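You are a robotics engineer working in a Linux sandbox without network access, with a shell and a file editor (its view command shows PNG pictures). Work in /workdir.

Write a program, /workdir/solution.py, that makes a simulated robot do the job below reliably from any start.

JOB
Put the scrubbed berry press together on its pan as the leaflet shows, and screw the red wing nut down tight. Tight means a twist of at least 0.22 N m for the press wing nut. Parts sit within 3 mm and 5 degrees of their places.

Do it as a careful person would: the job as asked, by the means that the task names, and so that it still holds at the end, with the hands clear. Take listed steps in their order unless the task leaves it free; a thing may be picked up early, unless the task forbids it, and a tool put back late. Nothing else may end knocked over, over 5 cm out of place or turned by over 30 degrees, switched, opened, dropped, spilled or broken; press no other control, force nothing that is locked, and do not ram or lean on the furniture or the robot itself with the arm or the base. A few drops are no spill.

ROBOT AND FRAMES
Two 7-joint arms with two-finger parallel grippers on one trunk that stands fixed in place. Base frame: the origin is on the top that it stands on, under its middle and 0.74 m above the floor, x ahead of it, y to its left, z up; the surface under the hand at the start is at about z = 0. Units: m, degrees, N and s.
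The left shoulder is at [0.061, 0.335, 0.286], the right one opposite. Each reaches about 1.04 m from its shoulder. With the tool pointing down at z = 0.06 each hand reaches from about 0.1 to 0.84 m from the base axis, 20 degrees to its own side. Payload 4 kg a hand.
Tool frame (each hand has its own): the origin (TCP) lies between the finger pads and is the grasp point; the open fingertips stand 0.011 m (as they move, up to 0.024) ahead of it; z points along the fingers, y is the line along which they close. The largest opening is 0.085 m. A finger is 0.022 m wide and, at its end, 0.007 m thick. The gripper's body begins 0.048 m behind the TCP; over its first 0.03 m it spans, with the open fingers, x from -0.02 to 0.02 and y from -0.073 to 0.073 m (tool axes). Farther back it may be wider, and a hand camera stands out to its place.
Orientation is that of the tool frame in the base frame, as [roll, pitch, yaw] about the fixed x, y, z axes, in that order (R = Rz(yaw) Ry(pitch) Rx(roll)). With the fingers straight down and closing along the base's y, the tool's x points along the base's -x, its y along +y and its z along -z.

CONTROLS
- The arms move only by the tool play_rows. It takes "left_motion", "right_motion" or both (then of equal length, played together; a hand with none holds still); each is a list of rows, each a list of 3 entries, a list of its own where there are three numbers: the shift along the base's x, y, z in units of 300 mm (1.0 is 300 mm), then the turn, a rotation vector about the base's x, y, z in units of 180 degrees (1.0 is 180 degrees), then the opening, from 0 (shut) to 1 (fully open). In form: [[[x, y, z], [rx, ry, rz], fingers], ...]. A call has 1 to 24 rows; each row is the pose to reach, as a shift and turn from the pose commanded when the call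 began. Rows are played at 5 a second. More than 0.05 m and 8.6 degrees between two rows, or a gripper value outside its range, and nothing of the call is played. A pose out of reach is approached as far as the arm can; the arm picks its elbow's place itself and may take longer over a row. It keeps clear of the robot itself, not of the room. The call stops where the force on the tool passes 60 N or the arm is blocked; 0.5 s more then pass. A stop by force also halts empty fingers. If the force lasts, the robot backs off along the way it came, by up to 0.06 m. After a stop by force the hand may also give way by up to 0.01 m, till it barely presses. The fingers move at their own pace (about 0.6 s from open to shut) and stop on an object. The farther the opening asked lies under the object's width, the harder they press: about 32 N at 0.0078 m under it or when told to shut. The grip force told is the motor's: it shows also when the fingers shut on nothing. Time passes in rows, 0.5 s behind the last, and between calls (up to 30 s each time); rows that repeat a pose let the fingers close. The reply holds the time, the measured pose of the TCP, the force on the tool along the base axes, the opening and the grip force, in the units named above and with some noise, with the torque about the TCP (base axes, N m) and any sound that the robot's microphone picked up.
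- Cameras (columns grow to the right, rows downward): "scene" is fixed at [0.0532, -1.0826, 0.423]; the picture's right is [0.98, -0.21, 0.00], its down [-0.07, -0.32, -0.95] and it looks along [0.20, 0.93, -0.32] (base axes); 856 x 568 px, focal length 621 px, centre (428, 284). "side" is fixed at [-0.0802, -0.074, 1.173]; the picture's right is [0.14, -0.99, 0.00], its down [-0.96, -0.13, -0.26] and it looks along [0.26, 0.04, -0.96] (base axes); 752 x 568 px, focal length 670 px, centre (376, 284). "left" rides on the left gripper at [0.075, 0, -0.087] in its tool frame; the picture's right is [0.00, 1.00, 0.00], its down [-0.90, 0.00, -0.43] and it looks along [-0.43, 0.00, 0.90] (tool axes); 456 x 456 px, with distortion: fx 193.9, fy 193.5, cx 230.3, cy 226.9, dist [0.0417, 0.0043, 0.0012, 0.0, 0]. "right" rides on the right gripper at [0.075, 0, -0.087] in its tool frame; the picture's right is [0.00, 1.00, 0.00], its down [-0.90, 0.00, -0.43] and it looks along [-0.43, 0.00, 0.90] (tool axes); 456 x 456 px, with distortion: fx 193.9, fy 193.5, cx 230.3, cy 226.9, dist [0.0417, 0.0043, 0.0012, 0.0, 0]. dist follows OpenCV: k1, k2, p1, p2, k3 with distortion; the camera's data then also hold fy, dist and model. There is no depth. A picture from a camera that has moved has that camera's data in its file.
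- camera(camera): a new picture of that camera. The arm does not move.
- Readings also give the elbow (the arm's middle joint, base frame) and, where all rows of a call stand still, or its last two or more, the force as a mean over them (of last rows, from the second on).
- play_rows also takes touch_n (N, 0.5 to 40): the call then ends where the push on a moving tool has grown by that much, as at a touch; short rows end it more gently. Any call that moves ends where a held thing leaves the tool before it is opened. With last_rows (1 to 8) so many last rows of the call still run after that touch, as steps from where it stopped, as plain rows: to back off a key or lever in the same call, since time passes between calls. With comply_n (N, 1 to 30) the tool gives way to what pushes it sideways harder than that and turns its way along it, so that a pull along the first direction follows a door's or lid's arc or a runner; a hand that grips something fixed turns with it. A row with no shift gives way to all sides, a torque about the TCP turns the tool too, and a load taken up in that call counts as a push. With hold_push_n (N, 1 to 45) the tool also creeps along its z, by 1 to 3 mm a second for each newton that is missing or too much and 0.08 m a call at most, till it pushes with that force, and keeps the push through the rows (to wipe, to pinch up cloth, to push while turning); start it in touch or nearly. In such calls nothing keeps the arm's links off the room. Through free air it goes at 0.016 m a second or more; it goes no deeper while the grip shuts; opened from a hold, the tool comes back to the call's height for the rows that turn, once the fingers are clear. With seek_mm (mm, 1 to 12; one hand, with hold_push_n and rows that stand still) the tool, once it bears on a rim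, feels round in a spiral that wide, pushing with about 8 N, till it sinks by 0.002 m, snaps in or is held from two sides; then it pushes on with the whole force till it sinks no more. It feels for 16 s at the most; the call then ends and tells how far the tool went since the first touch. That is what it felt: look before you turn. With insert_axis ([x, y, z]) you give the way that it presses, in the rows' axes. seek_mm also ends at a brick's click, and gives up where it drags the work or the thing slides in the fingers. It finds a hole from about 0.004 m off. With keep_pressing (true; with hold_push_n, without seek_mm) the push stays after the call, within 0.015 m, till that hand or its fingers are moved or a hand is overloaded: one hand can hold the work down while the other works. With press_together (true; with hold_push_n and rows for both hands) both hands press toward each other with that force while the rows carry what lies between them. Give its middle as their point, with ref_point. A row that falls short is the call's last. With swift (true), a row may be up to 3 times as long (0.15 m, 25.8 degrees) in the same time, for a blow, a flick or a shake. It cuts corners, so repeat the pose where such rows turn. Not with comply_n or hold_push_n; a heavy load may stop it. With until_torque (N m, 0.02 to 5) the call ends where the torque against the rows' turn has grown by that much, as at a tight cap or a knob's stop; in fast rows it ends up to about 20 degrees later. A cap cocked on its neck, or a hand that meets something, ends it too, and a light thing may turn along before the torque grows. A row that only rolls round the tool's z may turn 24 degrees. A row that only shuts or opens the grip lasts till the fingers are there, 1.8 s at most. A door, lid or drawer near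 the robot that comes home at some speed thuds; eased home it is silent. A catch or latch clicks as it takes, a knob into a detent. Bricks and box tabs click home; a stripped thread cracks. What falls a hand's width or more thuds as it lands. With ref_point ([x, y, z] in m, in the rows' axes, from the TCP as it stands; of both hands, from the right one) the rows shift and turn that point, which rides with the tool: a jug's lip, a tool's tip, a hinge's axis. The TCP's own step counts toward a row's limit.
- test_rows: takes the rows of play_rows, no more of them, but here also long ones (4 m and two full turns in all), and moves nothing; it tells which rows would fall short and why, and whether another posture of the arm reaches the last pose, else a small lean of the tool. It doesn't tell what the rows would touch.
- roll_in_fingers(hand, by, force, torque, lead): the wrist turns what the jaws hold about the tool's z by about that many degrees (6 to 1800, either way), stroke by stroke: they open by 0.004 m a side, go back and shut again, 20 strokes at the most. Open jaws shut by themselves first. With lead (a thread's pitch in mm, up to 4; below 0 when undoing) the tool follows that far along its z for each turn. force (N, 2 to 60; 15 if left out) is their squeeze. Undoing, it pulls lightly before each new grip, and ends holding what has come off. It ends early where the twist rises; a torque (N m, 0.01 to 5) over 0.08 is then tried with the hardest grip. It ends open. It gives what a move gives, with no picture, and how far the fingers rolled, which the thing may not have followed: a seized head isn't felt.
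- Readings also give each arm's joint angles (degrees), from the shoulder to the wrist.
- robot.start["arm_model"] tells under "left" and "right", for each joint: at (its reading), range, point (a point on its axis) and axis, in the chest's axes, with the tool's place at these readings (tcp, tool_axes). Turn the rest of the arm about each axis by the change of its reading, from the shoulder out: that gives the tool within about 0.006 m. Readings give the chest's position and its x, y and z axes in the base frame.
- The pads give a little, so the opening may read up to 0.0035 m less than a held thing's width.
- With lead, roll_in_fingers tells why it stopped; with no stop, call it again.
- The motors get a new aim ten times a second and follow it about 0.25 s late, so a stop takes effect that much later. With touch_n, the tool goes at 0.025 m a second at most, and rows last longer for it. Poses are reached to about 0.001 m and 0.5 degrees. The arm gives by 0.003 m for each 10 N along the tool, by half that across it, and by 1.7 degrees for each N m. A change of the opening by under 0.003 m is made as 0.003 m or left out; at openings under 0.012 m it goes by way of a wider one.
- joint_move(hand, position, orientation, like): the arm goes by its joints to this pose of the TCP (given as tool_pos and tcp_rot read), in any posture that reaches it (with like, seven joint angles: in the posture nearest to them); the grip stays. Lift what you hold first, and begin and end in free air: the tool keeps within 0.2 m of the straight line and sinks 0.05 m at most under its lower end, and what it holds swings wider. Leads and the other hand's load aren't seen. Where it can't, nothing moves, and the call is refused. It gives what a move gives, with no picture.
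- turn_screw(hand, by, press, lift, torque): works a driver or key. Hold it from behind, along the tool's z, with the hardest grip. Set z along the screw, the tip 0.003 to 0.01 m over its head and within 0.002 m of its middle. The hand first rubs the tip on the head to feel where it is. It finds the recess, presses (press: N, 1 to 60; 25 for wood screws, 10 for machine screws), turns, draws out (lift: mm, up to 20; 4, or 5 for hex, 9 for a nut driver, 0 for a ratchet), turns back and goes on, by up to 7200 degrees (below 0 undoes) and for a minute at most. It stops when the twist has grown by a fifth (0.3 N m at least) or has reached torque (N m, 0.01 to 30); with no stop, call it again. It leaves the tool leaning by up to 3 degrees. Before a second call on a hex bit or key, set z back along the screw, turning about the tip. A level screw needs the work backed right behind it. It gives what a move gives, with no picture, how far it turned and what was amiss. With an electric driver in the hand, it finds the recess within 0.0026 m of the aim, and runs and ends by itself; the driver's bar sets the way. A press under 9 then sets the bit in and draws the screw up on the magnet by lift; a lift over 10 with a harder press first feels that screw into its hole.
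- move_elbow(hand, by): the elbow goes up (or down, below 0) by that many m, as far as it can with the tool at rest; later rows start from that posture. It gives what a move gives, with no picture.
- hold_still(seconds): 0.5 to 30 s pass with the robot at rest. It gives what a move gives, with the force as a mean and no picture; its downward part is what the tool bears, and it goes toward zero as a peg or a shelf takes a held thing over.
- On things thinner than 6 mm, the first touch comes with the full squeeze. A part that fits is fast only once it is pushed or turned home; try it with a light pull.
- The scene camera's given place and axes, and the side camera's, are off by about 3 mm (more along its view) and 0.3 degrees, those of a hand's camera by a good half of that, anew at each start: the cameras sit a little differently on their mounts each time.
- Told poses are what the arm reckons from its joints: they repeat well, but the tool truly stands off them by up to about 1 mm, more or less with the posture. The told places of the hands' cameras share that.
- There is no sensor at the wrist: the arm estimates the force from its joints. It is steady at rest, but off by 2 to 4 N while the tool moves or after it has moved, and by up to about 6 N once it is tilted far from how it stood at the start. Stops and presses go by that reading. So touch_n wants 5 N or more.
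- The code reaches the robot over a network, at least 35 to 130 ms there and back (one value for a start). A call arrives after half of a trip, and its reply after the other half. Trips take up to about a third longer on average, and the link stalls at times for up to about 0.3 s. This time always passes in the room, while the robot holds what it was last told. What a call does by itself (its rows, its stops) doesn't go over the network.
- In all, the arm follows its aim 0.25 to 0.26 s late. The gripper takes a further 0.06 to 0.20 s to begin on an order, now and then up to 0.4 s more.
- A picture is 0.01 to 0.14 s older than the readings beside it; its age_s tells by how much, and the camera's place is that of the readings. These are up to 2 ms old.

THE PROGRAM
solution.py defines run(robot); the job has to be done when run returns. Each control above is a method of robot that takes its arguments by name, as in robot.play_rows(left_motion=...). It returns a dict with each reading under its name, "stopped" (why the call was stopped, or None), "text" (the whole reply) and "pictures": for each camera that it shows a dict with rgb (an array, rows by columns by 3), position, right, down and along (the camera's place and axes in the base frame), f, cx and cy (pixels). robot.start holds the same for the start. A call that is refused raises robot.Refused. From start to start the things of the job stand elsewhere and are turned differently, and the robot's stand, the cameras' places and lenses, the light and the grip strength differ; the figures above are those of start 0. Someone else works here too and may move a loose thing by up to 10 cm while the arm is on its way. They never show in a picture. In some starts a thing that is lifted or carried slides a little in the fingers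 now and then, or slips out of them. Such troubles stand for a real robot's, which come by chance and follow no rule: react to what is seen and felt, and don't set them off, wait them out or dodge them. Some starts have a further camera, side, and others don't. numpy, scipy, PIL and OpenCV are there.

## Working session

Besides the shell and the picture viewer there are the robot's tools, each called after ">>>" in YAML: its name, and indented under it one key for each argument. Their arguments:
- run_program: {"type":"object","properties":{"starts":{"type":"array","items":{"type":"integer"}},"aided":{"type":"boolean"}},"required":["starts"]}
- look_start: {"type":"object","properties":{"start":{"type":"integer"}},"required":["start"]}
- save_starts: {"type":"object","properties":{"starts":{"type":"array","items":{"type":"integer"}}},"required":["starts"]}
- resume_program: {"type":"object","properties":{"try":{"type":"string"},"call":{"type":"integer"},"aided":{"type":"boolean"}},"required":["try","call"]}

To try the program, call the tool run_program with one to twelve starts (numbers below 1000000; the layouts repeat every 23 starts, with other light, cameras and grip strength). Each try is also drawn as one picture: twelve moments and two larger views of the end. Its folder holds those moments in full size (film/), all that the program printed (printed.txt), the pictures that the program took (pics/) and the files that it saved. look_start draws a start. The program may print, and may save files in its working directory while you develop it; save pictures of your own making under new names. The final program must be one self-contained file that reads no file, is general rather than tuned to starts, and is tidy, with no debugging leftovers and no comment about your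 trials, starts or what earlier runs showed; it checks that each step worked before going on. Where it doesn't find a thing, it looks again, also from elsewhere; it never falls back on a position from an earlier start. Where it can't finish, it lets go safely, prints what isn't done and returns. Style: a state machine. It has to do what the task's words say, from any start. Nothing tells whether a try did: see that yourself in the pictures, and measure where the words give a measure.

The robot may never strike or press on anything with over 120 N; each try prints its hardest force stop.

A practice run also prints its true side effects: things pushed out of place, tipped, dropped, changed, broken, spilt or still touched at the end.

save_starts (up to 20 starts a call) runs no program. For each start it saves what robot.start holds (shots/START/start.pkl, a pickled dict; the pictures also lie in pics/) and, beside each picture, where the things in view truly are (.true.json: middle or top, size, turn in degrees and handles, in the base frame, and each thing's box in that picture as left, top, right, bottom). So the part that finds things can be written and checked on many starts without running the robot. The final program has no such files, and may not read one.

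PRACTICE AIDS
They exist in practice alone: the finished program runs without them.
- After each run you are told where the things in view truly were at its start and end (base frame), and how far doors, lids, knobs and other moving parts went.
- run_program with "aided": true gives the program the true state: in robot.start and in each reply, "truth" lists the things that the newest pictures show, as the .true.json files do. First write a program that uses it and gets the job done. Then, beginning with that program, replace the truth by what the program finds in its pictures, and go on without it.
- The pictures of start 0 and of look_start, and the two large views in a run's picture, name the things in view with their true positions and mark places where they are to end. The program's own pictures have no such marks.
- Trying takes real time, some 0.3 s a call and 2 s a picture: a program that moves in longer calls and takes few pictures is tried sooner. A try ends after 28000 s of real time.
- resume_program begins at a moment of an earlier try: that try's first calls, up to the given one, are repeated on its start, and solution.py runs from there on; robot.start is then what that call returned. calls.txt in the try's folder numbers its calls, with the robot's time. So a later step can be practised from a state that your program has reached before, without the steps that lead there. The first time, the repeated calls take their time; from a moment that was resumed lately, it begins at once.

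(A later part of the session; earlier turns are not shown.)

```bash
cd /workdir; cat src/d_view.py src/f_find.py
```

```text
# ---------------------------------------------------------------- pictures and edge fitting

RAY_STEPS = np.concatenate([np.geomspace(0.001, 0.01, 6, endpoint=False), np.arange(0.01, 0.21, 0.004)])


def lookup(image, pixels):
    """The image's values at pixels of any array shape; zero outside."""
    flat = np.ascontiguousarray(np.clip(pixels, -9, 9000), np.float32).reshape(-1, 2)
    grid = np.pad(flat, ((0, -len(flat) % 512 or 512), (0, 0))).reshape(-1, 512, 2)
    values = cv2.remap(image, grid, None, cv2.INTER_LINEAR).reshape((-1,) + image.shape[2:])
    return values[:len(flat)].reshape(pixels.shape[:-1] + image.shape[2:])


def blurred(image, sigma):
    return cv2.GaussianBlur(image, (0, 0), sigma)


def hand_outlines(opening):
    """The corners of convex pieces that cover the gripper, in the tool frame."""
    y, tip = opening / 2, fingertip(opening)
    sections = [[(0.011, y, y + 0.008, tip), (0.011, y, y + 0.014, tip - 0.038)],
                [(0.014, y + 0.001, y + 0.016, tip - 0.036), (0.02, y + 0.001, y + 0.035, tip - 0.046)],
                [(0.02, y + 0.001, y + 0.035, tip - 0.044), (0.02, 0.006, 0.08, -0.075)],
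                [(0.009, 0, 0.022, -0.048), (0.016, 0, 0.035, -0.068)]]
    return [np.array([(x, side * y, z) for half, near, far, z in piece for x in (-half, half) for y in (near, far)])
            for piece in sections for side in (-1, 1)]


def camera_pose(picture):
    pose = np.eye(4)
    axes = np.column_stack([picture["right"], picture["down"], picture["along"]])
    pose[:3, :3], pose[:3, 3] = Rotation.from_matrix(axes).as_matrix(), picture["position"]
    return pose


@dataclass
class Lens:
    """A hand camera: its place on the tool and its colour cast."""
    mount: np.ndarray
    cast: np.ndarray = field(default_factory=lambda: np.zeros(2))


class View:
    """A picture of a hand camera."""

    def __init__(self, picture, lens, tool, opening):
        self.lens, self.tool = lens, tool
        self.focal = np.array([picture["f"], picture.get("fy", picture["f"])])
        self.centre = np.array([picture["cx"], picture["cy"]]) - 0.25
        self.distortion = np.array(picture.get("dist", np.zeros(5)), float)
        self.image = blurred(picture["rgb"].astype(np.float32), 0.6)
        self.clear = self.uncovered(apply(self.tool, corners) for corners in hand_outlines(opening))
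        self.lines = self._line_directions()

    def uncovered(self, hulls):
        """1 at the pixels that none of the convex hulls covers, else 0."""
        mask = np.zeros(self.image.shape[:2], np.uint8)
        mask[3:-3, 3:-3] = 1
        for corners in hulls:
            corners = corners[(corners - self.eye) @ self.camera[:3, 2] > 0.005]
            if len(corners):
                cv2.fillConvexPoly(mask, cv2.convexHull(self.project(corners).round().astype(np.int32)), 0)
        return cv2.erode(mask, np.ones((5, 5))).astype(np.float32)

    def _line_directions(self):
        """For each pixel the doubled angle of its gradient, as a vector that nears length 1 on a distinct edge."""
        level = blurred(self.image.mean(axis=2), 3)[..., None] + 25
        dx, dy = (cv2.Sobel(self.image, cv2.CV_32F, *order) / (8 * level) for order in ((1, 0), (0, 1)))
        doubled = blurred(np.dstack([(dx * dx - dy * dy).mean(axis=2), (2 * dx * dy).mean(axis=2)]), 0.7)
        return doubled / (length(doubled)[..., None] + 0.02 ** 2)

    @cached_property
    def busy(self):
        """For each pixel how much edge there is about it (0 to 1)."""
        return blurred(length(self.lines), 1.5)

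    @cached_property
    def glints(self):
        """Near 1 about small bright spots, else 0."""
        grey = self.image.mean(axis=2)
        ground = cv2.morphologyEx(grey, cv2.MORPH_OPEN, cv2.getStructuringElement(cv2.MORPH_ELLIPSE, (21, 21)))
        ground = np.maximum(ground, cv2.medianBlur(grey.astype(np.uint8), 41))
        return cv2.dilate(np.clip((grey / (ground + 1) - 1.05) / 0.25, 0, 1), np.ones((7, 7)))

    @property
    def camera(self):
        return self.tool @ self.lens.mount

    @property
    def eye(self):
        return self.camera[:3, 3]

    def project(self, points):
        camera = self.camera
        local = (points - camera[:3, 3]) @ camera[:3, :3]
        x, y = np.moveaxis(np.clip(local[..., :2] / np.maximum(local[..., 2:], 1e-4), -4, 4), -1, 0)
        k1, k2, p1, p2, k3 = self.distortion
        r2 = x * x + y * y
        radial = 1 + r2 * (k1 + r2 * (k2 + r2 * k3))
        bent = np.stack([x * radial + 2 * p1 * x * y + p2 * (r2 + 2 * x * x),
                         y * radial + 2 * p2 * x * y + p1 * (r2 + 2 * y * y)], axis=-1)
        return bent * self.focal + self.centre

    def hues(self, points):
        """How much redder than green and how much greener than blue the points look; the table has (0, 0)."""
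        return -np.diff(np.log(lookup(self.image, self.project(points)) + 8), axis=-1) - self.lens.cast

    def sees(self, points):
        return lookup(self.clear, self.project(points)) > 0.99

    def outline(self, points, directions):
        """Where edge points fall in the picture, and the edges' normals there."""
        pixels = self.project(points)
        along = unit(self.project(points + 1e-4 * directions) - pixels)
        return pixels, along[..., ::-1] * [1, -1]

    def agreement(self, pixels, normals):
        """Near 1 where the picture has an edge with that normal, about 0 on blank or cluttered ground."""
        x, y = normals[..., 0], normals[..., 1]
        found = lookup(self.lines, pixels)
        return found[..., 0] * (x * x - y * y) + found[..., 1] * 2 * x * y

    def nearest_edges(self, pixels, normals, reach):
        """How far along each normal the picture's edge lies, in pixels, and how distinct it is (0 to 1)."""
        offsets = np.arange(-reach - 1, reach + 1.01, 0.5)
        probes = pixels[:, None] + offsets[:, None] * normals[:, None]
        along = (normals[:, ::-1] * [1, -1])[:, None]
        profile = sum(lookup(self.image, probes + step * along) for step in (-1, 0, 1)) / 3
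        slope = length(profile[:, 2:] - profile[:, :-2]) / (np.sqrt(3) * (profile.mean(axis=(1, 2))[:, None] + 25))
        before, here, after, offsets = slope[:, :-2], slope[:, 1:-1], slope[:, 2:], offsets[2:-2]
        merit = ((here >= before) & (here > after)) * here / (here + 0.06) * np.exp(-(offsets / reach) ** 2)
        best = np.arange(len(pixels)), merit.argmax(axis=1)
        before, here, after = before[best], here[best], after[best]
        fine = np.clip(0.25 * (before - after) / np.minimum(before + after - 2 * here, -1e-9), -0.25, 0.25)
        return offsets[best[1]] + fine, (merit[best] > 0) * here ** 2 / (here ** 2 + 0.025 ** 2)


@dataclass(eq=False)
class Body:
    """A shape at a pose."""
    shape: Shape
    pose: np.ndarray

    @property
    def middle(self):
        return apply(self.pose, self.shape.middle)

    @property
    def points(self):
        return apply(self.pose, self.shape.points)

    def distance(self, points, within=np.inf):
        """The signed distance to the body; where that is surely over within, only a lower bound."""
        distances = length(points - self.middle) - self.shape.radius
        near = distances < within
        if near.any():
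            distances[near] = self.shape.distance(apply(inverse(self.pose), points[near]))
        return distances

    def visible_edges(self, view, others=(), masked=True):
        """The edge points that the view can tell apart, with their directions, in the body's own frame."""
        eye = view.eye
        curves = self.shape.edges(apply(inverse(self.pose), eye))
        edges, owner = np.vstack(curves), np.repeat(np.arange(len(curves)), [len(curve) for curve in curves])
        points = apply(self.pose, edges[:, :3])
        keep = np.flatnonzero(view.sees(points) | (not masked))
        for body in (self, *others):
            to_eye = eye - points[keep]
            rays = points[keep, None] + RAY_STEPS[:, None] * unit(to_eye)[:, None]
            depth = -0.0002 if body is self else np.minimum(RAY_STEPS / 4 - 0.001, 0.0015)
            blocked = (body.distance(rays, 0.002) < depth) & (RAY_STEPS < length(to_eye)[:, None])
            keep = keep[~blocked.any(axis=1)]
        edges, owner, points = edges[keep], owner[keep], points[keep]
        pixels, normals = view.outline(points, edges[:, 3:] @ self.pose[:3, :3].T)
        a, b = cKDTree(pixels).query_pairs(4.0, output_type="ndarray").T
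        merging = ((owner[a] != owner[b]) & (np.abs((normals[a] * normals[b]).sum(1)) > 0.9)
                   & (np.abs(((pixels[a] - pixels[b]) * normals[a]).sum(1)) < 2.0))
        ranges = length(points - eye)
        return np.delete(edges, np.where(ranges[a] > ranges[b], a, b)[merging], axis=0)


def fit_edges(sightings, place, spread, reaches):
    """The parameters, near zero by about their spread, that lay a body's edges onto the pictures' edges.

    sightings holds pairs of a view and the edges to be found in it. place(parameters, view) gives the body's
    pose for that view, and reaches tells for each round how many pixels away an edge is looked for.
    """
    spread = np.array(spread, float)
    sightings = [(view, edges) for view, edges in sightings if len(edges)]
    values = np.zeros(len(spread))
    for reach in reaches if sightings else ():
        slopes, offsets, weights = [], [], []
        for view, edges in sightings:
            pose = place(values * spread, view)
            pixels, normals = view.outline(apply(pose, edges[:, :3]), edges[:, 3:] @ pose[:3, :3].T)
            offset, weight = view.nearest_edges(pixels, normals, reach)
            moved = [view.project(apply(place((values + step) * spread, view), edges[:, :3]))
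                     for step in 0.01 * np.eye(len(spread))]
            slopes.append(((np.array(moved) - pixels) * normals).sum(axis=2).T / 0.01)
            offsets.append(offset)
            weights.append(weight * (lookup(view.clear, pixels) > 0.99))
        slopes, offsets, weights = np.vstack(slopes), np.concatenate(offsets), np.concatenate(weights)
        step = np.zeros(len(spread))
        for scale in (reach, reach / 2, reach / 3, reach / 3):
            weighted = slopes.T * (weights / (1 + ((offsets - slopes @ step) / scale) ** 2) ** 2)
            step = np.linalg.solve(weighted @ slopes + np.eye(len(spread)), weighted @ offsets - values)
        values += step
    return values * spread


def support(body, views, others=()):
    """How well the pictures bear the body out (1 at best), and on how many edge points that rests."""
    scores = [np.zeros(0)]
    for view in views:
        edges = body.visible_edges(view, others)
        scores.append(view.agreement(*view.outline(apply(body.pose, edges[:, :3]), edges[:, 3:] @ body.pose[:3, :3].T)))
    scores = np.concatenate(scores)
    return scores.sum() / (len(scores) + 5), len(scores)


def refined(body, views, spread, others=(), reaches=(4, 3, 2), axes=np.eye(3)):
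    """The body moved onto its edges in the pictures; spread says how far it may shift and turn on each axis."""
    spread = np.array(spread, float)
    free = np.flatnonzero(spread)
    for rounds in (reaches, (2, 1.5, 1.5)):
        start = body.pose @ shift(*body.shape.middle)

        def place(values, _view=None):
            change = np.zeros(6)
            change[free] = values
            return nudged(start, (change.reshape(2, 3) @ axes.T).ravel()) @ shift(*-body.shape.middle)

        sightings = [(view, body.visible_edges(view, others)) for view in views]
        body = Body(body.shape, place(fit_edges(sightings, place, spread[free], rounds)))
    return body


# ---------------------------------------------------------------- finding things

def grid(centre, half, spacing, z=0.0):
    """Points of a level square or oblong about centre."""
    steps = [np.arange(-count, count + 1) * spacing for count in np.round(np.broadcast_to(half, 2) / spacing)]
    return np.stack(np.meshgrid(centre[0] + steps[0], centre[1] + steps[1], [z], indexing="ij"), axis=-1)[:, :, 0]


def best_placement(shape, poses, half, spacing, views, others=(), axes=np.eye(3)):
    """The body that fits the pictures best, of those at the poses or up to half off them along the first two axes."""
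    offsets = grid((0, 0), half, spacing).reshape(-1, 1, 3) @ axes.T
    line_maps = [blurred(view.lines, max(1.0, 0.5 * spacing * view.focal[0] / length(view.eye - poses[0][:3, 3])))
                 for view in views]
    best_score, best = -np.inf, None
    for pose in poses:
        total, count = np.zeros(len(offsets)), np.full(len(offsets), 30.0)
        for view, lines in zip(views, line_maps):
            edges = Body(shape, pose).visible_edges(view, others, masked=False)
            edges = edges[::len(edges) // 100 + 1]
            points = apply(pose, edges[:, :3])
            x, y = view.outline(points, edges[:, 3:] @ pose[:3, :3].T)[1].T
            pixels = view.project(points + offsets)
            found, clear = lookup(lines, pixels), lookup(view.clear, pixels)
            total += ((found[..., 0] * (x * x - y * y) + found[..., 1] * 2 * x * y) * clear).sum(axis=1)
            count += clear.sum(axis=1)
        scores = total / count
        if scores.max() > best_score:
            best_score, best = scores.max(), Body(shape, shift(*offsets[scores.argmax(), 0]) @ pose)
    return best


def relocated(body, views, others, turning=3.0, within=0.003):
    """The body where the views show it, if that is within a short way of its pose. It may turn about the upright."""
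    body = best_placement(body.shape, [body.pose], within, 0.001, views, others)
    return refined(body, views, (0.002, 0.002, 0, 0, 0, turning), others, reaches=(3, 2))


def nearest_views(point, views, count=6):
    return sorted((view for view in views if view.sees(point)), key=lambda view: length(view.eye - point))[:count]


def learn_cast(view):
    """Takes the colour of the bare table, which fills most of the view, as neutral."""
    points = grid((0.28, view.eye[1]), (0.26, 0.4), 0.01).reshape(-1, 3)
    view.lens.cast = view.lens.cast + np.median(view.hues(points[view.sees(points)]), axis=0)


def find_pan(views):
    """The pan with its outlet on any of the ring's flats, or None."""
    points = grid((0.35, 0.0), (0.4, 0.7), 0.005, 0.06)
    votes = sum(view.sees(points) * np.where(view.hues(points)[..., 0] < -0.12, 1.0, -1.0) for view in views)
    disc = length(grid((0, 0), 0.14, 0.005))
    kernel = np.select([disc < 0.11, (disc > 0.125) & (disc < 0.14)], [1.0, -1.0])
    match = cv2.filter2D(np.sign(votes), -1, kernel, borderType=cv2.BORDER_CONSTANT)
    x, y, _ = points[np.unravel_index(match.argmax(), match.shape)]
    pan = best_placement(PAN, [shift(x, y) @ turn("z", angle) for angle in range(160, 205, 5)], 0.033, 0.003, views)
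    pan = refined(pan, views, (0.005, 0.005, 0, 0, 0, 4))
    score, count = support(pan, views)
    return pan if score > 0.3 and count > 150 else None


def sighted_pan(pan, view, others=()):
    """The pan where this one view shows it, which shares the errors of the hand that took the view."""
    pan = best_placement(PAN, [pan.pose], 0.007, 0.001, [view], others)
    return refined(pan, [view], (0.002, 0.002, 0.002, 0, 0, 0.5), others, reaches=(2.5, 2, 2))


def calibrate(lens, pan, views):
    """Learns where the camera truly sits from views of the pan from several sides; gives the pan."""
    slopes = np.vstack([np.hstack([np.eye(3, 2), -view.tool[:3, :3]]) for view in views])
    offsets = np.concatenate([sighted_pan(pan, view).middle - pan.middle for view in views])
    found = np.linalg.solve(slopes.T @ slopes + np.diag([0, 0, 0.02, 0.02, 0.02]), slopes.T @ offsets)
    pan, lens.mount = Body(PAN, shift(*found[:2]) @ pan.pose), shift(*found[2:]) @ lens.mount
    for reaches in ((3, 2, 2), (1.5, 1.5)):
        def moved(values, start=pan.pose):
            return nudged(start, [values[0], values[1], 0, 0, 0, values[2]])

        def place(values, view):
            return view.camera @ inverse(nudged(np.eye(4), values[3:])) @ inverse(view.camera) @ moved(values)

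        found = fit_edges([(view, pan.visible_edges(view)) for view in views], place,
                          (0.002, 0.002, 3, 0.002, 0.002, 0.002, 0.05, 0.05, 0.1), reaches)
        pan, lens.mount = Body(PAN, moved(found)), lens.mount @ nudged(np.eye(4), found[3:])
    return pan


def turn_to_outlet(pan, views):
    """The turn that makes the pan's x axis point to the hole in its floor, or None. Stains have less contrast."""
    patch = grid((OUTLET, 0), 0.008, 0.002, FLOOR).reshape(-1, 3)
    turns = [turn("z", angle) for angle in POCKET_ANGLES]
    greys = np.array([[lookup(view.image, view.project(apply(pan.pose @ turned, patch))).mean(axis=1) for view in views]
                      for turned in turns])
    contrasts = np.median(greys.std(axis=2) / (greys.mean(axis=2) + 1), axis=1)
    return turns[contrasts.argmax()] if contrasts.max() > 1.5 * np.sort(contrasts)[-2] else None


def find_leaflet(views, pan):
    """The leaflet on its stand behind the pan, or None."""
    centre = pan.pose[:3, 3] + [0.22, 0, 0]
    views = nearest_views(centre, views, 8)
    poses = [shift(*centre) @ turn("z", angle) for angle in range(-15, 16, 3)]
    leaflet = best_placement(LEAFLET, poses, (0.12, 0.36), 0.01, views)
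    leaflet = refined(leaflet, views, (0.01, 0.01, 0, 0, 0, 3), reaches=(6, 4, 3))
    return leaflet if support(leaflet, views)[0] > 0.5 else None


def likeness(kind, views, cells, others):
    """In what share of the views each cell looks like the kind. Metal is as grey as the bench, but not blank."""
    votes, count = np.zeros(cells.shape[:2]), np.full(cells.shape[:2], 0.3)
    for view in views:
        pixels = view.project(cells)
        free = view.uncovered(apply(body.pose, hull) for body in others for hull in body.shape.hulls)
        weight = lookup(view.clear * free, pixels) * np.clip(unit(view.eye - cells)[..., 2] * 2 - 0.8, 0, 1)
        alike = length(view.hues(cells) - kind.hue) < 0.06 + 0.2 * length(np.array(kind.hue))
        if kind.hue == METAL:
            alike = alike * lookup(view.glints if kind is STRAINER else view.busy, pixels)
        votes += weight * alike
        count += weight
    return votes / count


def candidates(kind, views, centre, half, others, count):
    """Up to count bodies of the kind that stand on the bench about centre; the likeliest first."""
    shape, spacing = kind.shape, 0.004
    cells = grid(centre, half, spacing, 0.034 if kind is STRAINER else min(shape.middle[2], 0.02))
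    radius = length(shape.points[:, :2]).max()
    inside = length(grid((0, 0), 1.5 * radius + 0.008, spacing)) < radius
    kernel = inside / inside.sum() - 0.5 * ~inside / (~inside).sum()
    match = cv2.filter2D(likeness(kind, views, cells, others), -1, kernel, borderType=cv2.BORDER_CONSTANT)
    found = []
    while len(found) < count + 2 and match.max() > 0.03:
        peak, cell = match.max(), cells[np.unravel_index(match.argmax(), match.shape)]
        match[length(cells - cell) < 1.3 * radius + 0.01] = 0
        near = nearest_views(cell, views)
        poses = [shift(*cell[:2]) @ turn("z", angle) for angle in range(0, kind.period or 1, 9)]
        body = best_placement(shape, poses, 0.012 + radius / 5, 0.003, near, others)
        body = refined(body, near, (0.004, 0.004, 0, 0, 0, 5 * bool(kind.period)), others)
        found.append((support(body, near, others)[0] + 0.3 * peak, body))
    return [body for score, body in sorted(found, key=lambda pair: -pair[0]) if score > kind.sure + 0.15][:count]


def slid(body, view):
    """The held body as the view shows it: it may have slid down between the pads."""
    edges = body.visible_edges(view)
    points = apply(body.pose, edges[:, :3])
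    pixels, normals = view.outline(points, edges[:, 3:] @ body.pose[:3, :3].T)
    telling = np.minimum(((view.project(points - 0.001 * UP) - pixels) * normals).sum(axis=1) ** 2, 0.25)
    drops = np.arange(-0.001, 0.016, 0.0005)
    pixels = view.project(points - drops[:, None, None] * UP)
    weights = telling * lookup(view.clear, pixels)
    scores = (view.agreement(pixels, normals) * weights).sum(axis=1) / (weights.sum(axis=1) + 0.3)
    best = (scores - 0.12 * np.minimum(np.abs(drops) / 0.003, 1)).argmax()
    return Body(body.shape, shift(z=-drops[best]) @ body.pose)
```

```bash
cd /workdir; cat src/g_arm.py src/h_world.py
```

```text
# ---------------------------------------------------------------- driving the arms

TOUCH = 7.0


class Setback(Exception):
    """A step that did not work as planned."""


class Readings:
    """The robot, and the newest of each of its readings."""

    def __init__(self, robot):
        self.robot, self.values = robot, dict(robot.start)

    def call(self, control, **arguments):
        try:
            reply = getattr(self.robot, control)(**arguments)
        except self.robot.Refused as refusal:
            raise Setback(f"{control} was refused: {refusal}") from None
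        self.values.update(reply)
        return reply


class Arm:
    ROWS_PER_CALL = 24

    def __init__(self, readings, hand):
        self.readings, self.hand = readings, hand
        self.side = 1 if hand == "left" else -1
        self.kinematics = Kinematics(readings.robot.start, hand)
        self.aim, self.grip = self.pose, min(self.opening, FULL_OPENING)
        picture = readings.robot.start["pictures"].get(hand) or self._picture()
        self.lens = Lens(inverse(self.pose) @ camera_pose(picture))
        self.first_view = View(picture, self.lens, self.pose, self.grip)
        foot = self.kinematics.points[0, :2]
        self.base = Body(Shape(Tube(0, 0.047, 0, 0.2, foot), Tube(0, 0.058, 0.2, 0.33, foot)), np.eye(4))

    def _reading(self, name):
        return np.array(self.readings.values[f"{self.hand}_{name}"], float)

    @property
    def pose(self):
        pose = shift(*self._reading("tool_pos"))
        pose[:3, :3] = Rotation.from_euler("xyz", self._reading("tcp_rot"), degrees=True).as_matrix()
        return pose

    @property
    def height(self):
        return self._reading("tool_pos")[2]

    @property
    def posture(self):
        return np.radians(self._reading("joint angles"))

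    @property
    def opening(self):
        return float(self._reading("gripper_width"))

    @property
    def force(self):
        return self._reading("wrist_force")

    @property
    def torque(self):
        return self._reading("ft_torque")

    def body(self):
        """The whole arm, as it stands now, as an obstacle."""
        (tool,), (points,), _ = self.kinematics.chain(self.posture[None])
        palm = apply(tool, (0, 0, -0.11))
        return Body(Shape(Rod(points[1], points[3], 0.065), Rod(points[3], points[5], 0.06), Rod(points[5], palm, 0.06),
                          Ball(palm, 0.11), Ball(apply(tool, (0, 0, -0.03)), 0.08)), np.eye(4))

    def _picture(self):
        return self.readings.call("camera", camera=self.hand)["pictures"][self.hand]

    def look(self):
        return View(self._picture(), self.lens, self.pose, min(self.opening, FULL_OPENING))

    def _rows(self, poses):
        changes = difference(np.array(poses), self.aim) / [0.3, 0.3, 0.3, 180, 180, 180]
        return [[change[:3].tolist(), change[3:].tolist(), self.grip / FULL_OPENING] for change in changes]

    def _calls(self, goals, stride, sweep, pause):
        """The poses on the way through the goals, in lots that one call can play."""
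        poses, start = [], self.aim
        for goal in goals:
            change = difference(goal, start)
            count = int(np.ceil(max(length(change[:3]) / stride, length(change[3:]) / sweep, 1e-6)))
            poses += [nudged(start, change * step / count) for step in range(1, count + 1)]
            start = goal
        poses += poses[-1:] * pause
        size = min(self.ROWS_PER_CALL, int(170 / sweep))
        return [poses[first:first + size] for first in range(0, len(poses), size)]

    def move(self, *goals, stride=0.04, sweep=7.0, pause=0, **options):
        """Moves along straight lines through the goals; tells why it stopped early, else None."""
        for poses in self._calls(goals, stride, sweep, pause):
            reply = self.readings.call("play_rows", **{f"{self.hand}_motion": self._rows(poses)}, **options)
            short = next((f"{name}: {text}" for name, text in reply.items() if "out of reach" in name), None)
            if reply["stopped"] or short:
                self.aim = self.pose
                return reply["stopped"] or short
            self.aim = poses[-1]
        return None

    def go(self, *goals, **options):
        """A move through free air, which has to arrive."""
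        why = self.move(*goals, **options)
        if why:
            raise Setback(why)
        if length(difference(self.aim, self.pose)[:3]) > 0.002:
            self.aim = self.pose

    def feel(self, *goals, stride=0.005):
        """A slow move that ends at a touch; tells whether there was one."""
        why = self.move(*goals, stride=stride, touch_n=TOUCH)
        if why and "as much as was asked" not in why:
            raise Setback(why)
        return bool(why)

    def settle(self, goal, point):
        """Comes down onto the goal, as judged at a point of the tool frame.

        Friction makes the joints stop short in a way that repeats, so each correction also comes from above.
        """
        for _ in range(3):
            self.aim, above = self.pose, shift(z=0.006) @ goal
            self.go(above, above, goal, stride=0.012, pause=1)
            if length(apply(goal, point) - apply(self.pose, point)) < 0.0005:
                break

    def rise_to(self, height, stride=0.015):
        if self.height < height:
            self.aim = self.pose
            self.go(shift(z=height - self.height) @ self.aim, stride=stride)

    def sink_to(self, height, stride=0.005):
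        """Feels its way straight down. A touch is tried once more, as the force estimate may have been wrong."""
        for _ in range(4):
            before = self.height
            if before < height + 0.001 or not self.feel(shift(z=height - before) @ self.aim, stride=stride):
                return
            if before - self.height < 0.002:
                return
            stride = min(stride, 0.002)

    def twist(self, axis, degrees, sweep, **options):
        """Rolls the tool about the z axis of the pose axis; tells whether the torque stopped it."""
        self.aim = self.pose
        goals = [axis @ turn("z", angle) @ inverse(axis) @ self.aim for angle in np.linspace(0, degrees, 4)[1:]]
        why = self.move(*goals, sweep=sweep, **options)
        self.aim = self.pose
        if why and "the torque grew" not in why:
            raise Setback(why)
        return bool(why)

    def set_opening(self, opening, pause=2):
        self.grip = float(np.clip(opening, 0, FULL_OPENING))
        self.move(self.aim, pause=pause)

    def swing(self, posture):
        """Goes to the posture on a straight line of the joints, in pieces short enough to be taken directly."""
        start = self.posture
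        pieces = int(np.ceil((np.abs(posture - start) / np.radians([50, 40, 50, 50, 80, 60, 150])).max() + 1e-9))
        for like in np.linspace(start, posture, pieces + 1)[1:]:
            goal = self.kinematics.pose(like)
            try:
                why = self.readings.call(
                    "joint_move", hand=self.hand, position=goal[:3, 3].tolist(), like=np.degrees(like).tolist(),
                    orientation=Rotation.from_matrix(goal[:3, :3]).as_euler("xyz", degrees=True).tolist())["stopped"]
            except Setback:
                why = self.move(*self.kinematics.chain(np.linspace(self.posture, like, 7)[1:])[0])
            arrived = not why and length(difference(goal, self.pose)[:3]) < 0.003
            self.aim = goal if arrived else self.pose
            if why or np.abs(self.posture - like).max() > np.radians(25):
                raise Setback(why or "the arm took another posture")


# ---------------------------------------------------------------- planning

HOVER = 0.31
RISES = np.array([0, 0.012, 0.025, 0.04, 0.06, 0.085, 0.115, 0.15, 0.2, 1.0])


def tightness(room):
    """From 0 with ample room to 1 with none left; infinite where room lacks."""
    return np.where(room > 0, np.exp(-np.abs(room)), np.inf)


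def travel_cost(posture, postures):
    return 0.06 * np.abs(postures - posture) @ [1, 1, 1, 1, 1, 1, 0.5]


@dataclass(eq=False)
class Way:
    """A path between a tool pose and the free air above it: straight up, from the rise bend on toward the wrist."""
    end: np.ndarray
    bend: float = 1.0
    cost: float = 0.0
    top: np.ndarray = None

    def at(self, rise):
        rise = min(rise, HOVER - self.end[2, 3])
        back = unit(self.end[:3, 0] * [1, 1, 0]) * (1 if self.end[2, 0] < -0.1 else -1)
        return shift(*(rise * UP + np.interp(rise - self.bend, (0, 0.034, 0.25), (0, 0.04, 0.09)) * back)) @ self.end

    def between(self, start, stop):
        """The poses to go through from one rise to another."""
        corners = [rise for rise in (self.bend, self.bend + 0.034) if min(start, stop) < rise < max(start, stop)]
        return [self.at(rise) for rise in sorted(corners, reverse=stop < start) + [stop]]


class World:
    """What stands on the bench, as far as it is known. The bench and its pan stand in a corner of the room.

    The last piece of furniture is the leaflet: until that is found, all the room that it could take up.
    """

    CORNER = np.array([0.46, 0.615])
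    BERTH = 0.012

    def __init__(self, arms, pan):
        self.pan = pan
        unknown = Body(Shape(Block((0.25, 0.9, 0.27), shift(0.34, 0.1, 0.135))), shift(*pan.pose[:3, 3]))
        self.furniture = [Body(TRUNK, np.eye(4)), *[arm.base for arm in arms], unknown]
        self.resting = {arm: arm.body() for arm in arms}
        self.things = []

    def occluders(self, *but):
        return [body for body in (self.pan, *self.furniture, *self.things) if body not in but]

    def gaps(self, spheres, arm, ignore=()):
        """How much room each set of spheres has. What is no part of the job gets a wider berth."""
        centres, radii = spheres[..., :3], spheres[..., 3]
        nearest = (self.pan.pose[:2, 3] + self.CORNER - centres[..., :2]).min(axis=-1) - self.BERTH
        wide = self.furniture + [body for other, body in self.resting.items() if other is not arm]
        for body in (*wide, self.pan, *self.things):
            if body not in ignore:
                distance = body.distance(centres, radii + 0.06) - (self.BERTH if body in wide else 0.0005)
                nearest = np.minimum(nearest, distance)
        return np.where((centres[..., 2] > 1.3 * radii - 0.002).all(axis=-1), (nearest - radii).min(axis=-1), -1.0)

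    def hand_risk(self, arm, tools, carried, ignore=()):
        spheres = np.broadcast_to(carried, tools.shape[:-2] + carried.shape).copy()
        spheres[..., :3] = carried[:, :3] @ np.swapaxes(tools[..., :3, :3], -1, -2) + tools[..., None, :3, 3]
        return tightness(self.gaps(spheres, arm, ignore) / 0.008)

    def link_risk(self, arm, postures):
        hand, links = arm.kinematics.spheres(postures, hand_spheres(FULL_OPENING)[::3])
        own = length(hand[:, :, None, :3] - links[:, None, :4, :3]) - hand[:, :, None, 3] - links[:, None, :4, 3]
        return tightness(np.minimum(self.gaps(links, arm, [arm.base]), own.min(axis=(1, 2))) / 0.025)

    def posture_risk(self, arm, postures):
        straight_wrist = np.exp(-np.abs(postures[:, 5]) / 0.25)
        return self.link_risk(arm, postures) + tightness((arm.kinematics.leeway(postures) - 3) / 10) + straight_wrist

    def best_posture(self, arm, goals, carried):
        """The safest near posture that holds one of the goals, or None."""
        postures, which = arm.kinematics.solutions(goals)
        if not len(postures):
            return None
        costs = (self.hand_risk(arm, goals, carried)[which] + self.posture_risk(arm, postures)
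                 + travel_cost(arm.posture, postures))
        return postures[costs.argmin()] if np.isfinite(costs.min()) else None

    def best_way(self, arm, ways, loads, start):
        """The best of the ways for an arm that comes from the posture start, or None.

        Each load is a set of spheres that ride with the tool, and the bodies that it may touch.
        """
        paths = np.array([[way.at(rise) for rise in RISES] for way in ways])
        costs = np.array([way.cost + 0.3 * (way.bend < 1) for way in ways])
        costs += np.max([self.hand_risk(arm, paths, *load).max(axis=1) for load in loads], axis=0)
        free = np.flatnonzero(np.isfinite(costs))
        if not len(free):
            return None
        postures, which = arm.kinematics.solutions(paths[free, 0])
        if not len(postures):
            return None
        which, risks = free[which], self.posture_risk(arm, postures)
        for goals in paths[which][:, [3, 5, 7, 8, 9]].swapaxes(0, 1):
            before, postures = postures, arm.kinematics.follow(postures, goals, 3)
            smooth = arm.kinematics.reaches(postures, goals) & (np.abs(postures - before).max(axis=1) < 0.7)
            risks = np.maximum(risks, np.where(smooth, self.posture_risk(arm, postures), np.inf))
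        costs = costs[which] + risks + travel_cost(start, postures)
        best = costs.argmin()
        return replace(ways[which[best]], cost=costs[best], top=postures[best]) if np.isfinite(costs[best]) else None

    def route(self, arm, goal, carried):
        """Postures to swing through, the goal last."""
        kinematics, ends = arm.kinematics, np.array([arm.posture, goal])

        def risks(postures):
            tools = kinematics.chain(postures)[0]
            return np.maximum(self.hand_risk(arm, tools, carried), self.link_risk(arm, postures)), tools[:, 2, 3]

        bearable, heights = risks(ends)
        bearable, lowest = np.clip(bearable.max() + 0.1, 0.4, 1.0), heights.min() - 0.03

        def clear(a, b):
            risk, heights = risks(np.linspace(a, b, int(np.abs(b - a).max() / 0.07) + 3)[1:-1])
            return risk.max() <= bearable and heights.min() > lowest

        if clear(*ends):
            return [goal]
        random = np.random.default_rng(0)
        trees = [[[ends[0]]], [[goal]]]
        for attempt in range(400):
            near, far = trees[attempt % 2], trees[1 - attempt % 2]
            spread = np.radians([30, 20, 30, 20, 30, 25, 40]) * (0.4 + attempt / 150)
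            via = np.clip(ends[0] + random.random(7) * (goal - ends[0]) + spread * random.normal(size=7),
                          kinematics.low + 0.1, kinematics.high - 0.1)
            branch, other = (min(tree, key=lambda path: length(path[-1] - via)) for tree in (near, far))
            if clear(branch[-1], via):
                near.append(branch + [via])
                if clear(via, other[-1]):
                    path = branch + [via] + other[::-1]
                    return (path[::-1] if attempt % 2 else path)[1:]
        raise Setback("no way leads there")
```

```bash
cd /workdir; cat src/j_job.py
```

```text
# ---------------------------------------------------------------- the job

OPEN_HAND = hand_spheres(FULL_OPENING)
PARKED = np.radians([0, -30, 0, 55, 0, 55])
APPROACH_PLAY = 0.02
RELEASE_PLAY = 0.008
SEATED_WITHIN = 0.0035
PROBES = 0.001 * np.array([(0, 0), (2, 0), (-2, 0), (0, 1.5), (0, -1.5), (4, 0), (-4, 0)])
SNUG_TORQUE = 0.2
TIGHT_TORQUE = 0.45
MOST_STROKES = 25
SETBACKS_PER_SEAT = 10


@dataclass(eq=False)
class Part(Body):
    kind: Kind = None
    seat: Seat = None

    def spheres(self, hold):
        """The part as spheres in the frame of the tool, which has the pose hold in the part's frame."""
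        points = self.shape.points[::len(self.shape.points) // 90 + 1] * [1, 1, 0.95] + [0, 0, 0.001]
        return np.pad(apply(inverse(hold), points), ((0, 0), (0, 1)), constant_values=0.001)


@dataclass(eq=False)
class Task:
    """One trip of a part to a seat. While the part is carried, hold is the tool's pose in the part's frame.

    For the nut, strokes counts the turns of the wrist, and torque is what the last of them ran up against.
    """
    part: Part
    seat: Seat
    arm: Arm
    grip: Grip
    way: Way
    hold: np.ndarray = None
    setbacks: int = 0
    strokes: int = 0
    torque: float = 0.0

    @property
    def short(self):
        """How far the hand still is above the end of its way."""
        return self.arm.height - self.way.end[2, 3]


class Job:
    """The state machine. Each state is a method that returns the next state, or raises a Setback."""

    def __init__(self, robot):
        self.readings = Readings(robot)
        self.arms = [Arm(self.readings, hand) for hand in ("left", "right")]
        self.views = [arm.first_view for arm in self.arms]
        self.world = self.rack = self.task = self.active = None
        self.parts, self.pans, self.mishaps = [], {}, Counter()
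        self.setbacks = 0

    def run(self):
        for view in self.views:
            learn_cast(view)
        state = self.locate_pan
        while state:
            try:
                state = state()
            except Setback as setback:
                print(f"Setback in {state.__name__}: {setback}")
                self.setbacks += 1
                if self.setbacks >= SETBACKS_PER_SEAT:
                    state = self.give_up
                elif self.task:
                    state = self.recover

    @property
    def open_seats(self):
        return [seat for seat in SEATS if not any(part.seat is seat for part in self.parts)]

    # ------------------------------------------------------------ getting about

    def travel(self, arm, posture, carried=OPEN_HAND):
        if self.active not in (None, arm):
            self.park(self.active)
        self.active = arm
        for via in self.world.route(arm, posture, carried):
            arm.swing(via)

    def park(self, arm):
        self.travel(arm, np.append(PARKED, np.clip(arm.posture[6], -2, 2)))
        self.world.resting[arm], self.active = arm.body(), None

    def look_from(self, arms, eye, azimuths=range(0, 360, 30), tilts=(10, 25)):
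        """A view from the point eye by the first of the arms that gets there, in a list; else an empty list."""
        for arm in arms:
            goals = np.array([aimed(azimuth, tilt) for azimuth in azimuths for tilt in tilts])
            goals[:, :3, 3] = eye - goals[:, :3, :3] @ arm.lens.mount[:3, 3]
            posture = self.world.best_posture(arm, goals, OPEN_HAND)
            if posture is not None:
                self.travel(arm, posture)
                if arm.opening < FULL_OPENING - 0.01:
                    arm.set_opening(FULL_OPENING)
                return [arm.look()]
        return []

    def look_over_side(self, arm):
        """Views of the arm's half of the bench, from other places after each setback."""
        centre = self.world.pan.pose[:3, 3] + apply(turn("z", 140 * self.setbacks), (0.04 * bool(self.setbacks), 0, 0))
        return [view for x, y in ((-0.15, 0.2), (0.1, 0.2), (0.13, 0.42), (-0.07, 0.45))
                for view in self.look_from([arm], centre + [x, arm.side * y, 0.42])]

    # ------------------------------------------------------------ planning

    def way_to_seat(self, arm, seat, grip, hold, start):
        turns = STRAINER.turns if seat.any_turn else seat.kind.turns
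        ways = [Way(end) for end in self.world.pan.pose @ seat.pose @ turns @ hold]
        if seat.thread and angle_between(ways[0].end[:3, 2], -UP) > 12:
            return None
        return self.world.best_way(arm, ways, [(hand_spheres(grip.width + RELEASE_PLAY), ())], start)

    def way_to_part(self, arm, part, grip):
        bends = (1.0, 0.11 if part.kind is STAVE else 0.006)
        ways = [Way(end, bend) for end in part.pose @ part.kind.turns @ grip.pose for bend in bends]
        loads = [(hand_spheres(grip.width + APPROACH_PLAY), ()),
                 (part.spheres(grip.pose), (part, self.rack, self.world.pan) if part.kind is STAVE else (part,))]
        return self.world.best_way(arm, ways, loads, arm.posture)

    def free_spots(self, part):
        """Seats on the bare bench, the roomiest and nearest first."""
        centre = self.world.pan.pose[:3, 3]
        points = grid((0.38, 0.0), (0.2, 0.48), 0.04, 0.03).reshape(-1, 3)
        room = np.min([body.distance(points) for body in self.world.occluders(part)], axis=0) - part.shape.radius
        merits = np.minimum(room, 0.1) - 0.05 * length(points - part.middle) - 0.05 * length(points - centre)
        return [Seat(part.kind, inverse(self.world.pan.pose) @ shift(*points[best, :2]), 0.0, any_turn=True)
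                for best in np.argsort(-merits)[:4] if room[best] > 0.02]

    def best_task(self, picks, seats):
        """The best of the picks, each (cost, part, arm, grip, way), that also leads to one of the seats, or None."""
        best_cost, best = np.inf, None
        for cost, part, arm, grip, way in sorted(picks, key=lambda pick: pick[0]):
            for seat in seats(part) if cost + 0.4 < best_cost else ():
                onward = self.way_to_seat(arm, seat, grip, grip.pose, way.top)
                if onward and cost + onward.cost < best_cost:
                    best_cost, best = cost + onward.cost, Task(part, seat, arm, grip, way)
        return best

    # ------------------------------------------------------------ looking

    def racked(self):
        """For each slot of the rack the stave that stands in it, or None."""
        return [next((part for part in self.parts if part in self.world.things and length(part.pose[:3, 3] - foot) < 0.004),
                     None) for foot in (self.rack.pose @ SLOTS)[:, :3, 3]]

    def sight(self, part, views):
        """Corrects the part's place by the views; tells whether the last of them shows it there.

        A stave has little outline against the others, so it is placed by the rack that it stands in.
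        """
        racked = self.racked()
        if part in racked:
            rack = Body(rack_shape(racked), self.rack.pose)
            self.rack.pose = relocated(rack, views, self.world.occluders(self.rack, *racked), turning=1).pose
            for stave, slot in zip(racked, SLOTS):
                if stave:
                    stave.pose = self.rack.pose @ slot
        others = self.world.occluders(part)
        found = part if part in racked else relocated(part, views, others, turning=3 * bool(part.kind.period))
        seen = support(found, views[-1:], others)[0] > part.kind.sure
        if seen:
            part.pose = found.pose
        return seen

    def measure(self):
        """Takes the held part's place in the hand from a picture; gives the pan as the same picture shows it."""
        task = self.task
        view = task.arm.look()
        held = slid(Body(task.part.shape, view.tool @ inverse(task.hold)), view)
        task.hold = inverse(held.pose) @ view.tool
        return refined(self.pans[task.arm], [view], (0.0005, 0.0005, 0.0003, 0, 0, 0.1), self.world.things + [held],
                       reaches=(2.5, 2))

    def is_seated(self, part, seat):
        """Whether the part's pose is that of the seat, as closely as a picture can tell."""
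        errors = difference(part.pose @ part.kind.turns, self.pans[self.task.arm].pose @ seat.pose)
        turned = 0 if seat.any_turn or not part.kind.period else length(errors[:, 3:]).min()
        return length(errors[0, :3]) < 0.003 and turned < 5

    # ------------------------------------------------------------ the states that find things

    def locate_pan(self):
        """Finds the pan, from where the hands are or else from higher up."""
        if self.setbacks:
            for arm in self.arms:
                roll = 60 * np.sign(arm.posture[6])
                arm.go(shift(z=min(0.05, 0.5 - arm.height)) @ arm.aim @ turn("z", roll))
                self.views.append(arm.look())
        pan = find_pan(self.views)
        if not pan:
            raise Setback("the pan was not found")
        self.world, self.views, self.setbacks = World(self.arms, pan), [], 0
        return self.survey

    def survey(self):
        """Measures the pan with each hand's camera, and takes pictures of the whole bench."""
        world, pan_views = self.world, []
        centre = world.pan.pose[:3, 3]
        self.park(self.arms[1])
        for arm in self.arms:
            outward, near = heading(centre - arm.kinematics.shoulder) + 13 * self.setbacks * (-1) ** self.setbacks, []
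            for swing, tilt, height in ((-110, 0, 0.33), (-40, 15, 0.4), (40, 0, 0.33), (110, 15, 0.4)):
                azimuth = outward + swing * arm.side
                eye = centre + apply(turn("z", azimuth), (0 if tilt else 0.06, 0, height))
                near += self.look_from([arm], eye, azimuth + np.array([-10, 0, 10]), [tilt])
            if len(near) < 3:
                raise Setback("the pan could not be seen from enough sides")
            self.pans[arm] = calibrate(arm.lens, world.pan, near)
            pan_views += near
            self.views += near + self.look_over_side(arm)
        turned = turn_to_outlet(self.pans[arm], pan_views)
        if turned is None:
            raise Setback("the pan's outlet was not found")
        self.pans = {arm: Body(PAN, pan.pose @ turned) for arm, pan in self.pans.items()}
        world.pan, self.setbacks = self.pans[arm], 0
        return self.take_stock

    def take_stock(self):
        """Finds the leaflet, the rack and the loose parts in the pictures, after a setback in more of them."""
        world = self.world
        for arm in self.arms[::-1] if self.setbacks else ():
            self.views += self.look_over_side(arm)
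        world.things, parts = [], []
        leaflet = find_leaflet(self.views, world.pan)
        if leaflet:
            world.furniture[-1] = leaflet
        elif self.setbacks < 2:
            raise Setback("the leaflet was not found")
        for kind in (FULL_RACK, PRESS_PLATE, NUT, COLLAR, SPACER, HOOP, DRAIN_PLATE, STRAINER):
            count = max(1, sum(seat.kind is kind for seat in SEATS))
            found = candidates(kind, self.views, world.pan.pose[:3, 3] + [0.04, 0, 0], (0.4, 0.6), world.occluders(), count)
            if len(found) < count:
                raise Setback(f"the {kind.name} was not found")
            if kind is FULL_RACK:
                self.rack = Body(RACK, found[0].pose)
                parts += [Part(STAVE.shape, self.rack.pose @ slot, STAVE) for slot in SLOTS]
            else:
                parts += [Part(kind.shape, body.pose, kind) for body in found]
            world.things = [self.rack] + parts
        self.parts, self.views, self.setbacks = parts, [], 0
        return self.choose

    def search(self):
        """Looks for a part that may not be where it was thought to be: first nearby, then all over the bench."""
        task, part, world = self.task, self.task.part, self.world
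        if part in world.things:
            world.things.remove(part)
        centre, views = part.middle * [1, 1, 0], []
        arms = sorted(self.arms, key=lambda arm: arm is not task.arm)
        for azimuth in 50 * self.setbacks + np.array([0, 120, 240]):
            views += self.look_from(arms, centre + apply(turn("z", azimuth), (0.07, 0, 0.36)))
        others = world.occluders()
        places = [Body(part.shape, pose) for pose in (part.pose, self.pans[task.arm].pose @ task.seat.pose)]
        found = [relocated(body, views, others, 3 * bool(part.kind.period), 0.006) for body in places if views]
        found = [body for body in found if support(body, views, others)[0] > part.kind.sure + 0.1]
        found += candidates(part.kind, views, centre, 0.16, others, 1)
        if not found:
            views += [view for arm in arms for view in self.look_over_side(arm)]
            found = candidates(part.kind, views, world.pan.pose[:3, 3] + [0.04, 0, 0], (0.4, 0.6), others, 1)
        if not found:
            raise Setback(f"the {part.kind.name} was not found")
        part.pose = max(found, key=lambda body: support(body, views, others)[0]).pose
        world.things.append(part)
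        if task.seat in SEATS and not task.seat.thread and self.is_seated(part, task.seat):
            part.seat, self.setbacks = task.seat, 0
        return self.choose

    # ------------------------------------------------------------ the states that move a part

    def choose(self):
        """Plans the trip that fills the next seat, or else one that puts its part where it can be gripped anew."""
        if not self.open_seats:
            return self.finish
        seat, picks = self.open_seats[0], []
        for part in (part for part in self.parts if part.kind is seat.kind and not part.seat):
            for (rank, grip), arm in itertools.product(enumerate(seat.kind.grips), self.arms):
                way = self.way_to_part(arm, part, grip)
                if way:
                    habit = 0.2 * rank + 0.3 * (arm is not self.active) + 0.4 * self.mishaps[part, arm, grip]
                    picks.append((way.cost + habit, part, arm, grip, way))
        task = self.best_task(picks, lambda part: [seat]) or self.best_task(picks, self.free_spots)
        if not task:
            raise Setback(f"no grip on the {seat.kind.name}")
        self.task = task
        return self.approach

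    def approach(self):
        """Brings the open fingers about the part, looking at it on the way."""
        part, arm, way = self.task.part, self.task.arm, self.task.way
        self.travel(arm, way.top)
        hold, rise, views = inverse(part.pose) @ way.end, max(0.06, 0.135 - way.end[2, 3]), []
        arm.grip = FULL_OPENING
        arm.go(*way.between(1, rise), pause=1)
        for lower in (0.045, 0.0, 0.0):
            views.append(arm.look())
            if not self.sight(part, views):
                arm.go(*way.between(rise, 1))
                raise Setback(f"the {part.kind.name} is not where it was")
            way.end, arm.grip = part.pose @ hold, self.task.grip.width + APPROACH_PLAY
            if rise > lower and arm.feel(way.at(rise), *way.between(rise, lower)):
                raise Setback(f"the hand met something on its way to the {part.kind.name}")
            rise = lower
        if length(way.end[:3, 3] - arm.pose[:3, 3]) > 0.001:
            arm.aim = arm.pose
            arm.go(way.end, pause=1)
        return self.grasp

    def grasp(self):
        """Grips the part and lifts it. The pads square it up, save for shifts along them and a turn between them."""
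        task, arm = self.task, self.task.arm
        arm.set_opening(0)
        if abs(arm.opening - task.grip.width) > 0.004:
            raise Setback(f"the {task.part.kind.name} is not between the fingers")
        error = difference(inverse(task.way.end) @ arm.pose, np.eye(4)) * [1, 0, 1, 0, 1, 0]
        task.hold = inverse(task.part.pose) @ task.way.end @ nudged(np.eye(4), error)
        self.world.things.remove(task.part)
        arm.go(*task.way.between(0, 0.04), stride=0.01)
        arm.go(*task.way.between(0.04, 1))
        return self.carry

    def carry(self):
        """Brings the held part to just over its guide and lines it up."""
        task, arm, seat = self.task, self.task.arm, self.task.seat
        way = self.way_to_seat(arm, seat, task.grip, task.hold, arm.posture)
        if not way:
            raise Setback(f"no way to the seat of the {seat.kind.name}")
        task.way = way
        self.travel(arm, way.top, np.vstack([hand_spheres(task.grip.width), task.part.spheres(task.hold)]))
        turned = heading((inverse(self.world.pan.pose @ seat.pose) @ way.end @ inverse(task.hold))[:2, 0])
        entry = seat.entry - seat.pose[2, 3]
        arm.go(way.at(entry + 0.04), pause=1)
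        for rise in (entry + 0.018, entry + 0.008):
            way.end = self.measure().pose @ seat.pose @ turn("z", turned) @ task.hold
            arm.settle(way.at(rise), inverse(task.hold)[:3, 3])
        return self.insert

    def insert(self):
        """Lowers the part until it rests on its seat. Where it catches on a rim, it is tried a little to the side."""
        task, arm, way = self.task, self.task.arm, self.task.way
        place, entry = way.end @ inverse(task.hold), task.seat.entry - task.seat.pose[2, 3]
        for probe in PROBES:
            if probe.any():
                way.end = place @ shift(*probe) @ task.hold
                arm.rise_to(way.end[2, 3] + entry + 0.005)
                arm.settle(way.at(entry + 0.005), inverse(task.hold)[:3, 3])
            arm.sink_to(way.end[2, 3] + entry - 0.006, stride=0.0015)
            if task.short < entry - 0.004:
                arm.sink_to(way.end[2, 3] - 0.004)
            if task.short > task.seat.thread + SEATED_WITHIN:
                self.measure()
                way.end = place @ shift(*probe) @ task.hold
            if task.short <= task.seat.thread + SEATED_WITHIN:
                task.part.pose, task.hold = way.end @ inverse(task.hold), None
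                self.world.things.append(task.part)
                return self.screw if task.seat.thread else self.release
        raise Setback(f"the {task.part.kind.name} did not go home")

    def release(self):
        task, arm = self.task, self.task.arm
        arm.set_opening(task.grip.width + RELEASE_PLAY)
        arm.go(shift(z=0.04) @ arm.aim, stride=0.01)
        arm.grip = min(task.grip.width + 0.03, FULL_OPENING)
        arm.go(shift(z=0.03) @ arm.aim, pause=1)
        return self.check

    def check(self):
        """Makes sure from a picture that the part has stayed where it was put."""
        task = self.task
        seen = self.sight(task.part, [task.arm.look()])
        task.arm.go(task.way.at(1))
        if task.seat not in SEATS:
            return self.search
        if not seen or not self.is_seated(task.part, task.seat):
            raise Setback(f"the {task.part.kind.name} is not seen in its place")
        task.part.seat, self.setbacks = task.seat, 0
        return self.choose

    # ------------------------------------------------------------ the states that screw the nut down

    def screw(self):
        """Turns the nut by its hub for as far as the wrist can roll, or till it runs snug."""
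        task, arm = self.task, self.task.arm
        task.strokes, task.torque = task.strokes + 1, 0.0
        if task.strokes > MOST_STROKES:
            raise Setback("the wing nut does not go down")
        stroke = max(np.degrees(arm.posture[6]) + 140, 0)
        if arm.twist(task.part.pose, -stroke, 4, hold_push_n=4, until_torque=SNUG_TORQUE):
            task.torque = SNUG_TORQUE
        return self.inspect_nut

    def tighten(self):
        """The hub would slip between the pads, so the fingers stay just clear of it and drive the wings."""
        task = self.task
        task.torque = 0.0
        if task.arm.twist(task.part.pose, -70, 1, until_torque=TIGHT_TORQUE):
            task.torque = TIGHT_TORQUE
        return self.inspect_nut

    def inspect_nut(self):
        """Lifts the hand off the nut and looks how that stands. A torque counts only once the nut is down."""
        task, arm, nut = self.task, self.task.arm, self.task.part
        arm.set_opening(task.grip.width + APPROACH_PLAY)
        arm.rise_to(task.way.end[2, 3] + 0.042)
        views, others, bottom = [arm.look()], self.world.occluders(nut), task.seat.pose[2, 3]
        poses = [shift(*nut.pose[:2, 3], bottom + 0.006) @ turn("z", angle) for angle in range(0, NUT.period, 5)]
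        found = best_placement(nut.shape, poses, (0, 0.008), 0.002, views, others, turn("x", 90)[:3, :3])
        found = refined(found, views, (0, 0, 0.003, 0, 0, 3), others)
        if support(found, views, others)[0] < NUT.sure:
            arm.twist(nut.pose, -30 * np.sign(arm.posture[6]), 7)
            raise Setback("the wing nut is not seen on the spindle")
        nut.pose = found.pose
        if nut.pose[2, 3] > bottom + SEATED_WITHIN:
            task.torque = 0.0
        if task.torque < TIGHT_TORQUE:
            return self.regrip
        nut.seat = task.seat
        arm.rise_to(HOVER)
        return self.choose

    def regrip(self):
        """Rolls the wrist back and brings the fingers about the nut's hub again."""
        task, arm, nut = self.task, self.task.arm, self.task.part
        back = 70 - np.degrees(arm.posture[6])
        back += wrapped(heading(nut.pose[:2, 0]) - heading(arm.pose[:2, 0]) - back, NUT.period)
        arm.twist(nut.pose, back, 7)
        goal = min(nut.pose @ NUT.turns @ NUT.grips[0].pose, key=lambda pose: length(difference(pose, arm.pose)[3:]))
        if arm.feel(shift(z=0.025) @ goal, goal):
            raise Setback("the hand met something on its way to the wing nut")
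        arm.set_opening(task.grip.width + 0.004 if task.torque else 0)
        return self.tighten if task.torque else self.screw

    # ------------------------------------------------------------ the states for trouble, and the last ones

    def holds_part(self):
        task = self.task
        return bool(task) and task.hold is not None and abs(task.arm.opening - task.grip.width) < 0.004

    def recover(self):
        """Takes the hand up into free air, and goes on from what it still holds."""
        task, arm = self.task, self.active or self.task.arm
        if task.strokes:
            return self.inspect_nut
        task.setbacks += 1
        self.mishaps[task.part, task.arm, task.grip] += 1
        if not self.holds_part():
            task.hold = None
            if arm.grip == 0:
                arm.set_opening(task.grip.width + RELEASE_PLAY)
            arm.rise_to(HOVER)
            return self.choose if task.part.seat else self.search
        arm.rise_to(HOVER)
        return self.put_aside if task.setbacks > 1 else self.carry

    def put_aside(self):
        """Sends the held part to a free spot of the bench instead of its seat."""
        task = self.task
        ways = [(self.way_to_seat(task.arm, spot, task.grip, task.hold, task.arm.posture), spot)
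                for spot in self.free_spots(task.part)]
        task.seat = min(ways, key=lambda pair: pair[0].cost if pair[0] else np.inf, default=(None, task.seat))[1]
        return self.carry

    def give_up(self):
        """Sets down what the hand holds, clears the hand away and tells what is left to do."""
        with suppress(Setback):
            if self.holds_part():
                self.task.arm.rise_to(HOVER)
                self.put_aside()
                self.carry()
        with suppress(Setback):
            if self.holds_part():
                self.task.arm.sink_to(0.02)
            if self.active:
                self.active.set_opening(self.active.opening + RELEASE_PLAY)
                self.active.rise_to(HOVER)
                self.park(self.active)
        left = Counter(seat.kind.name for seat in self.open_seats)
        print("Not done. Not in place:", ", ".join(f"{count} x {name}" for name, count in left.items()))

    def finish(self):
        with suppress(Setback):
            self.park(self.active)
        print("The press is put together and its wing nut is tight.")


def run(robot):
    Job(robot).run()
```

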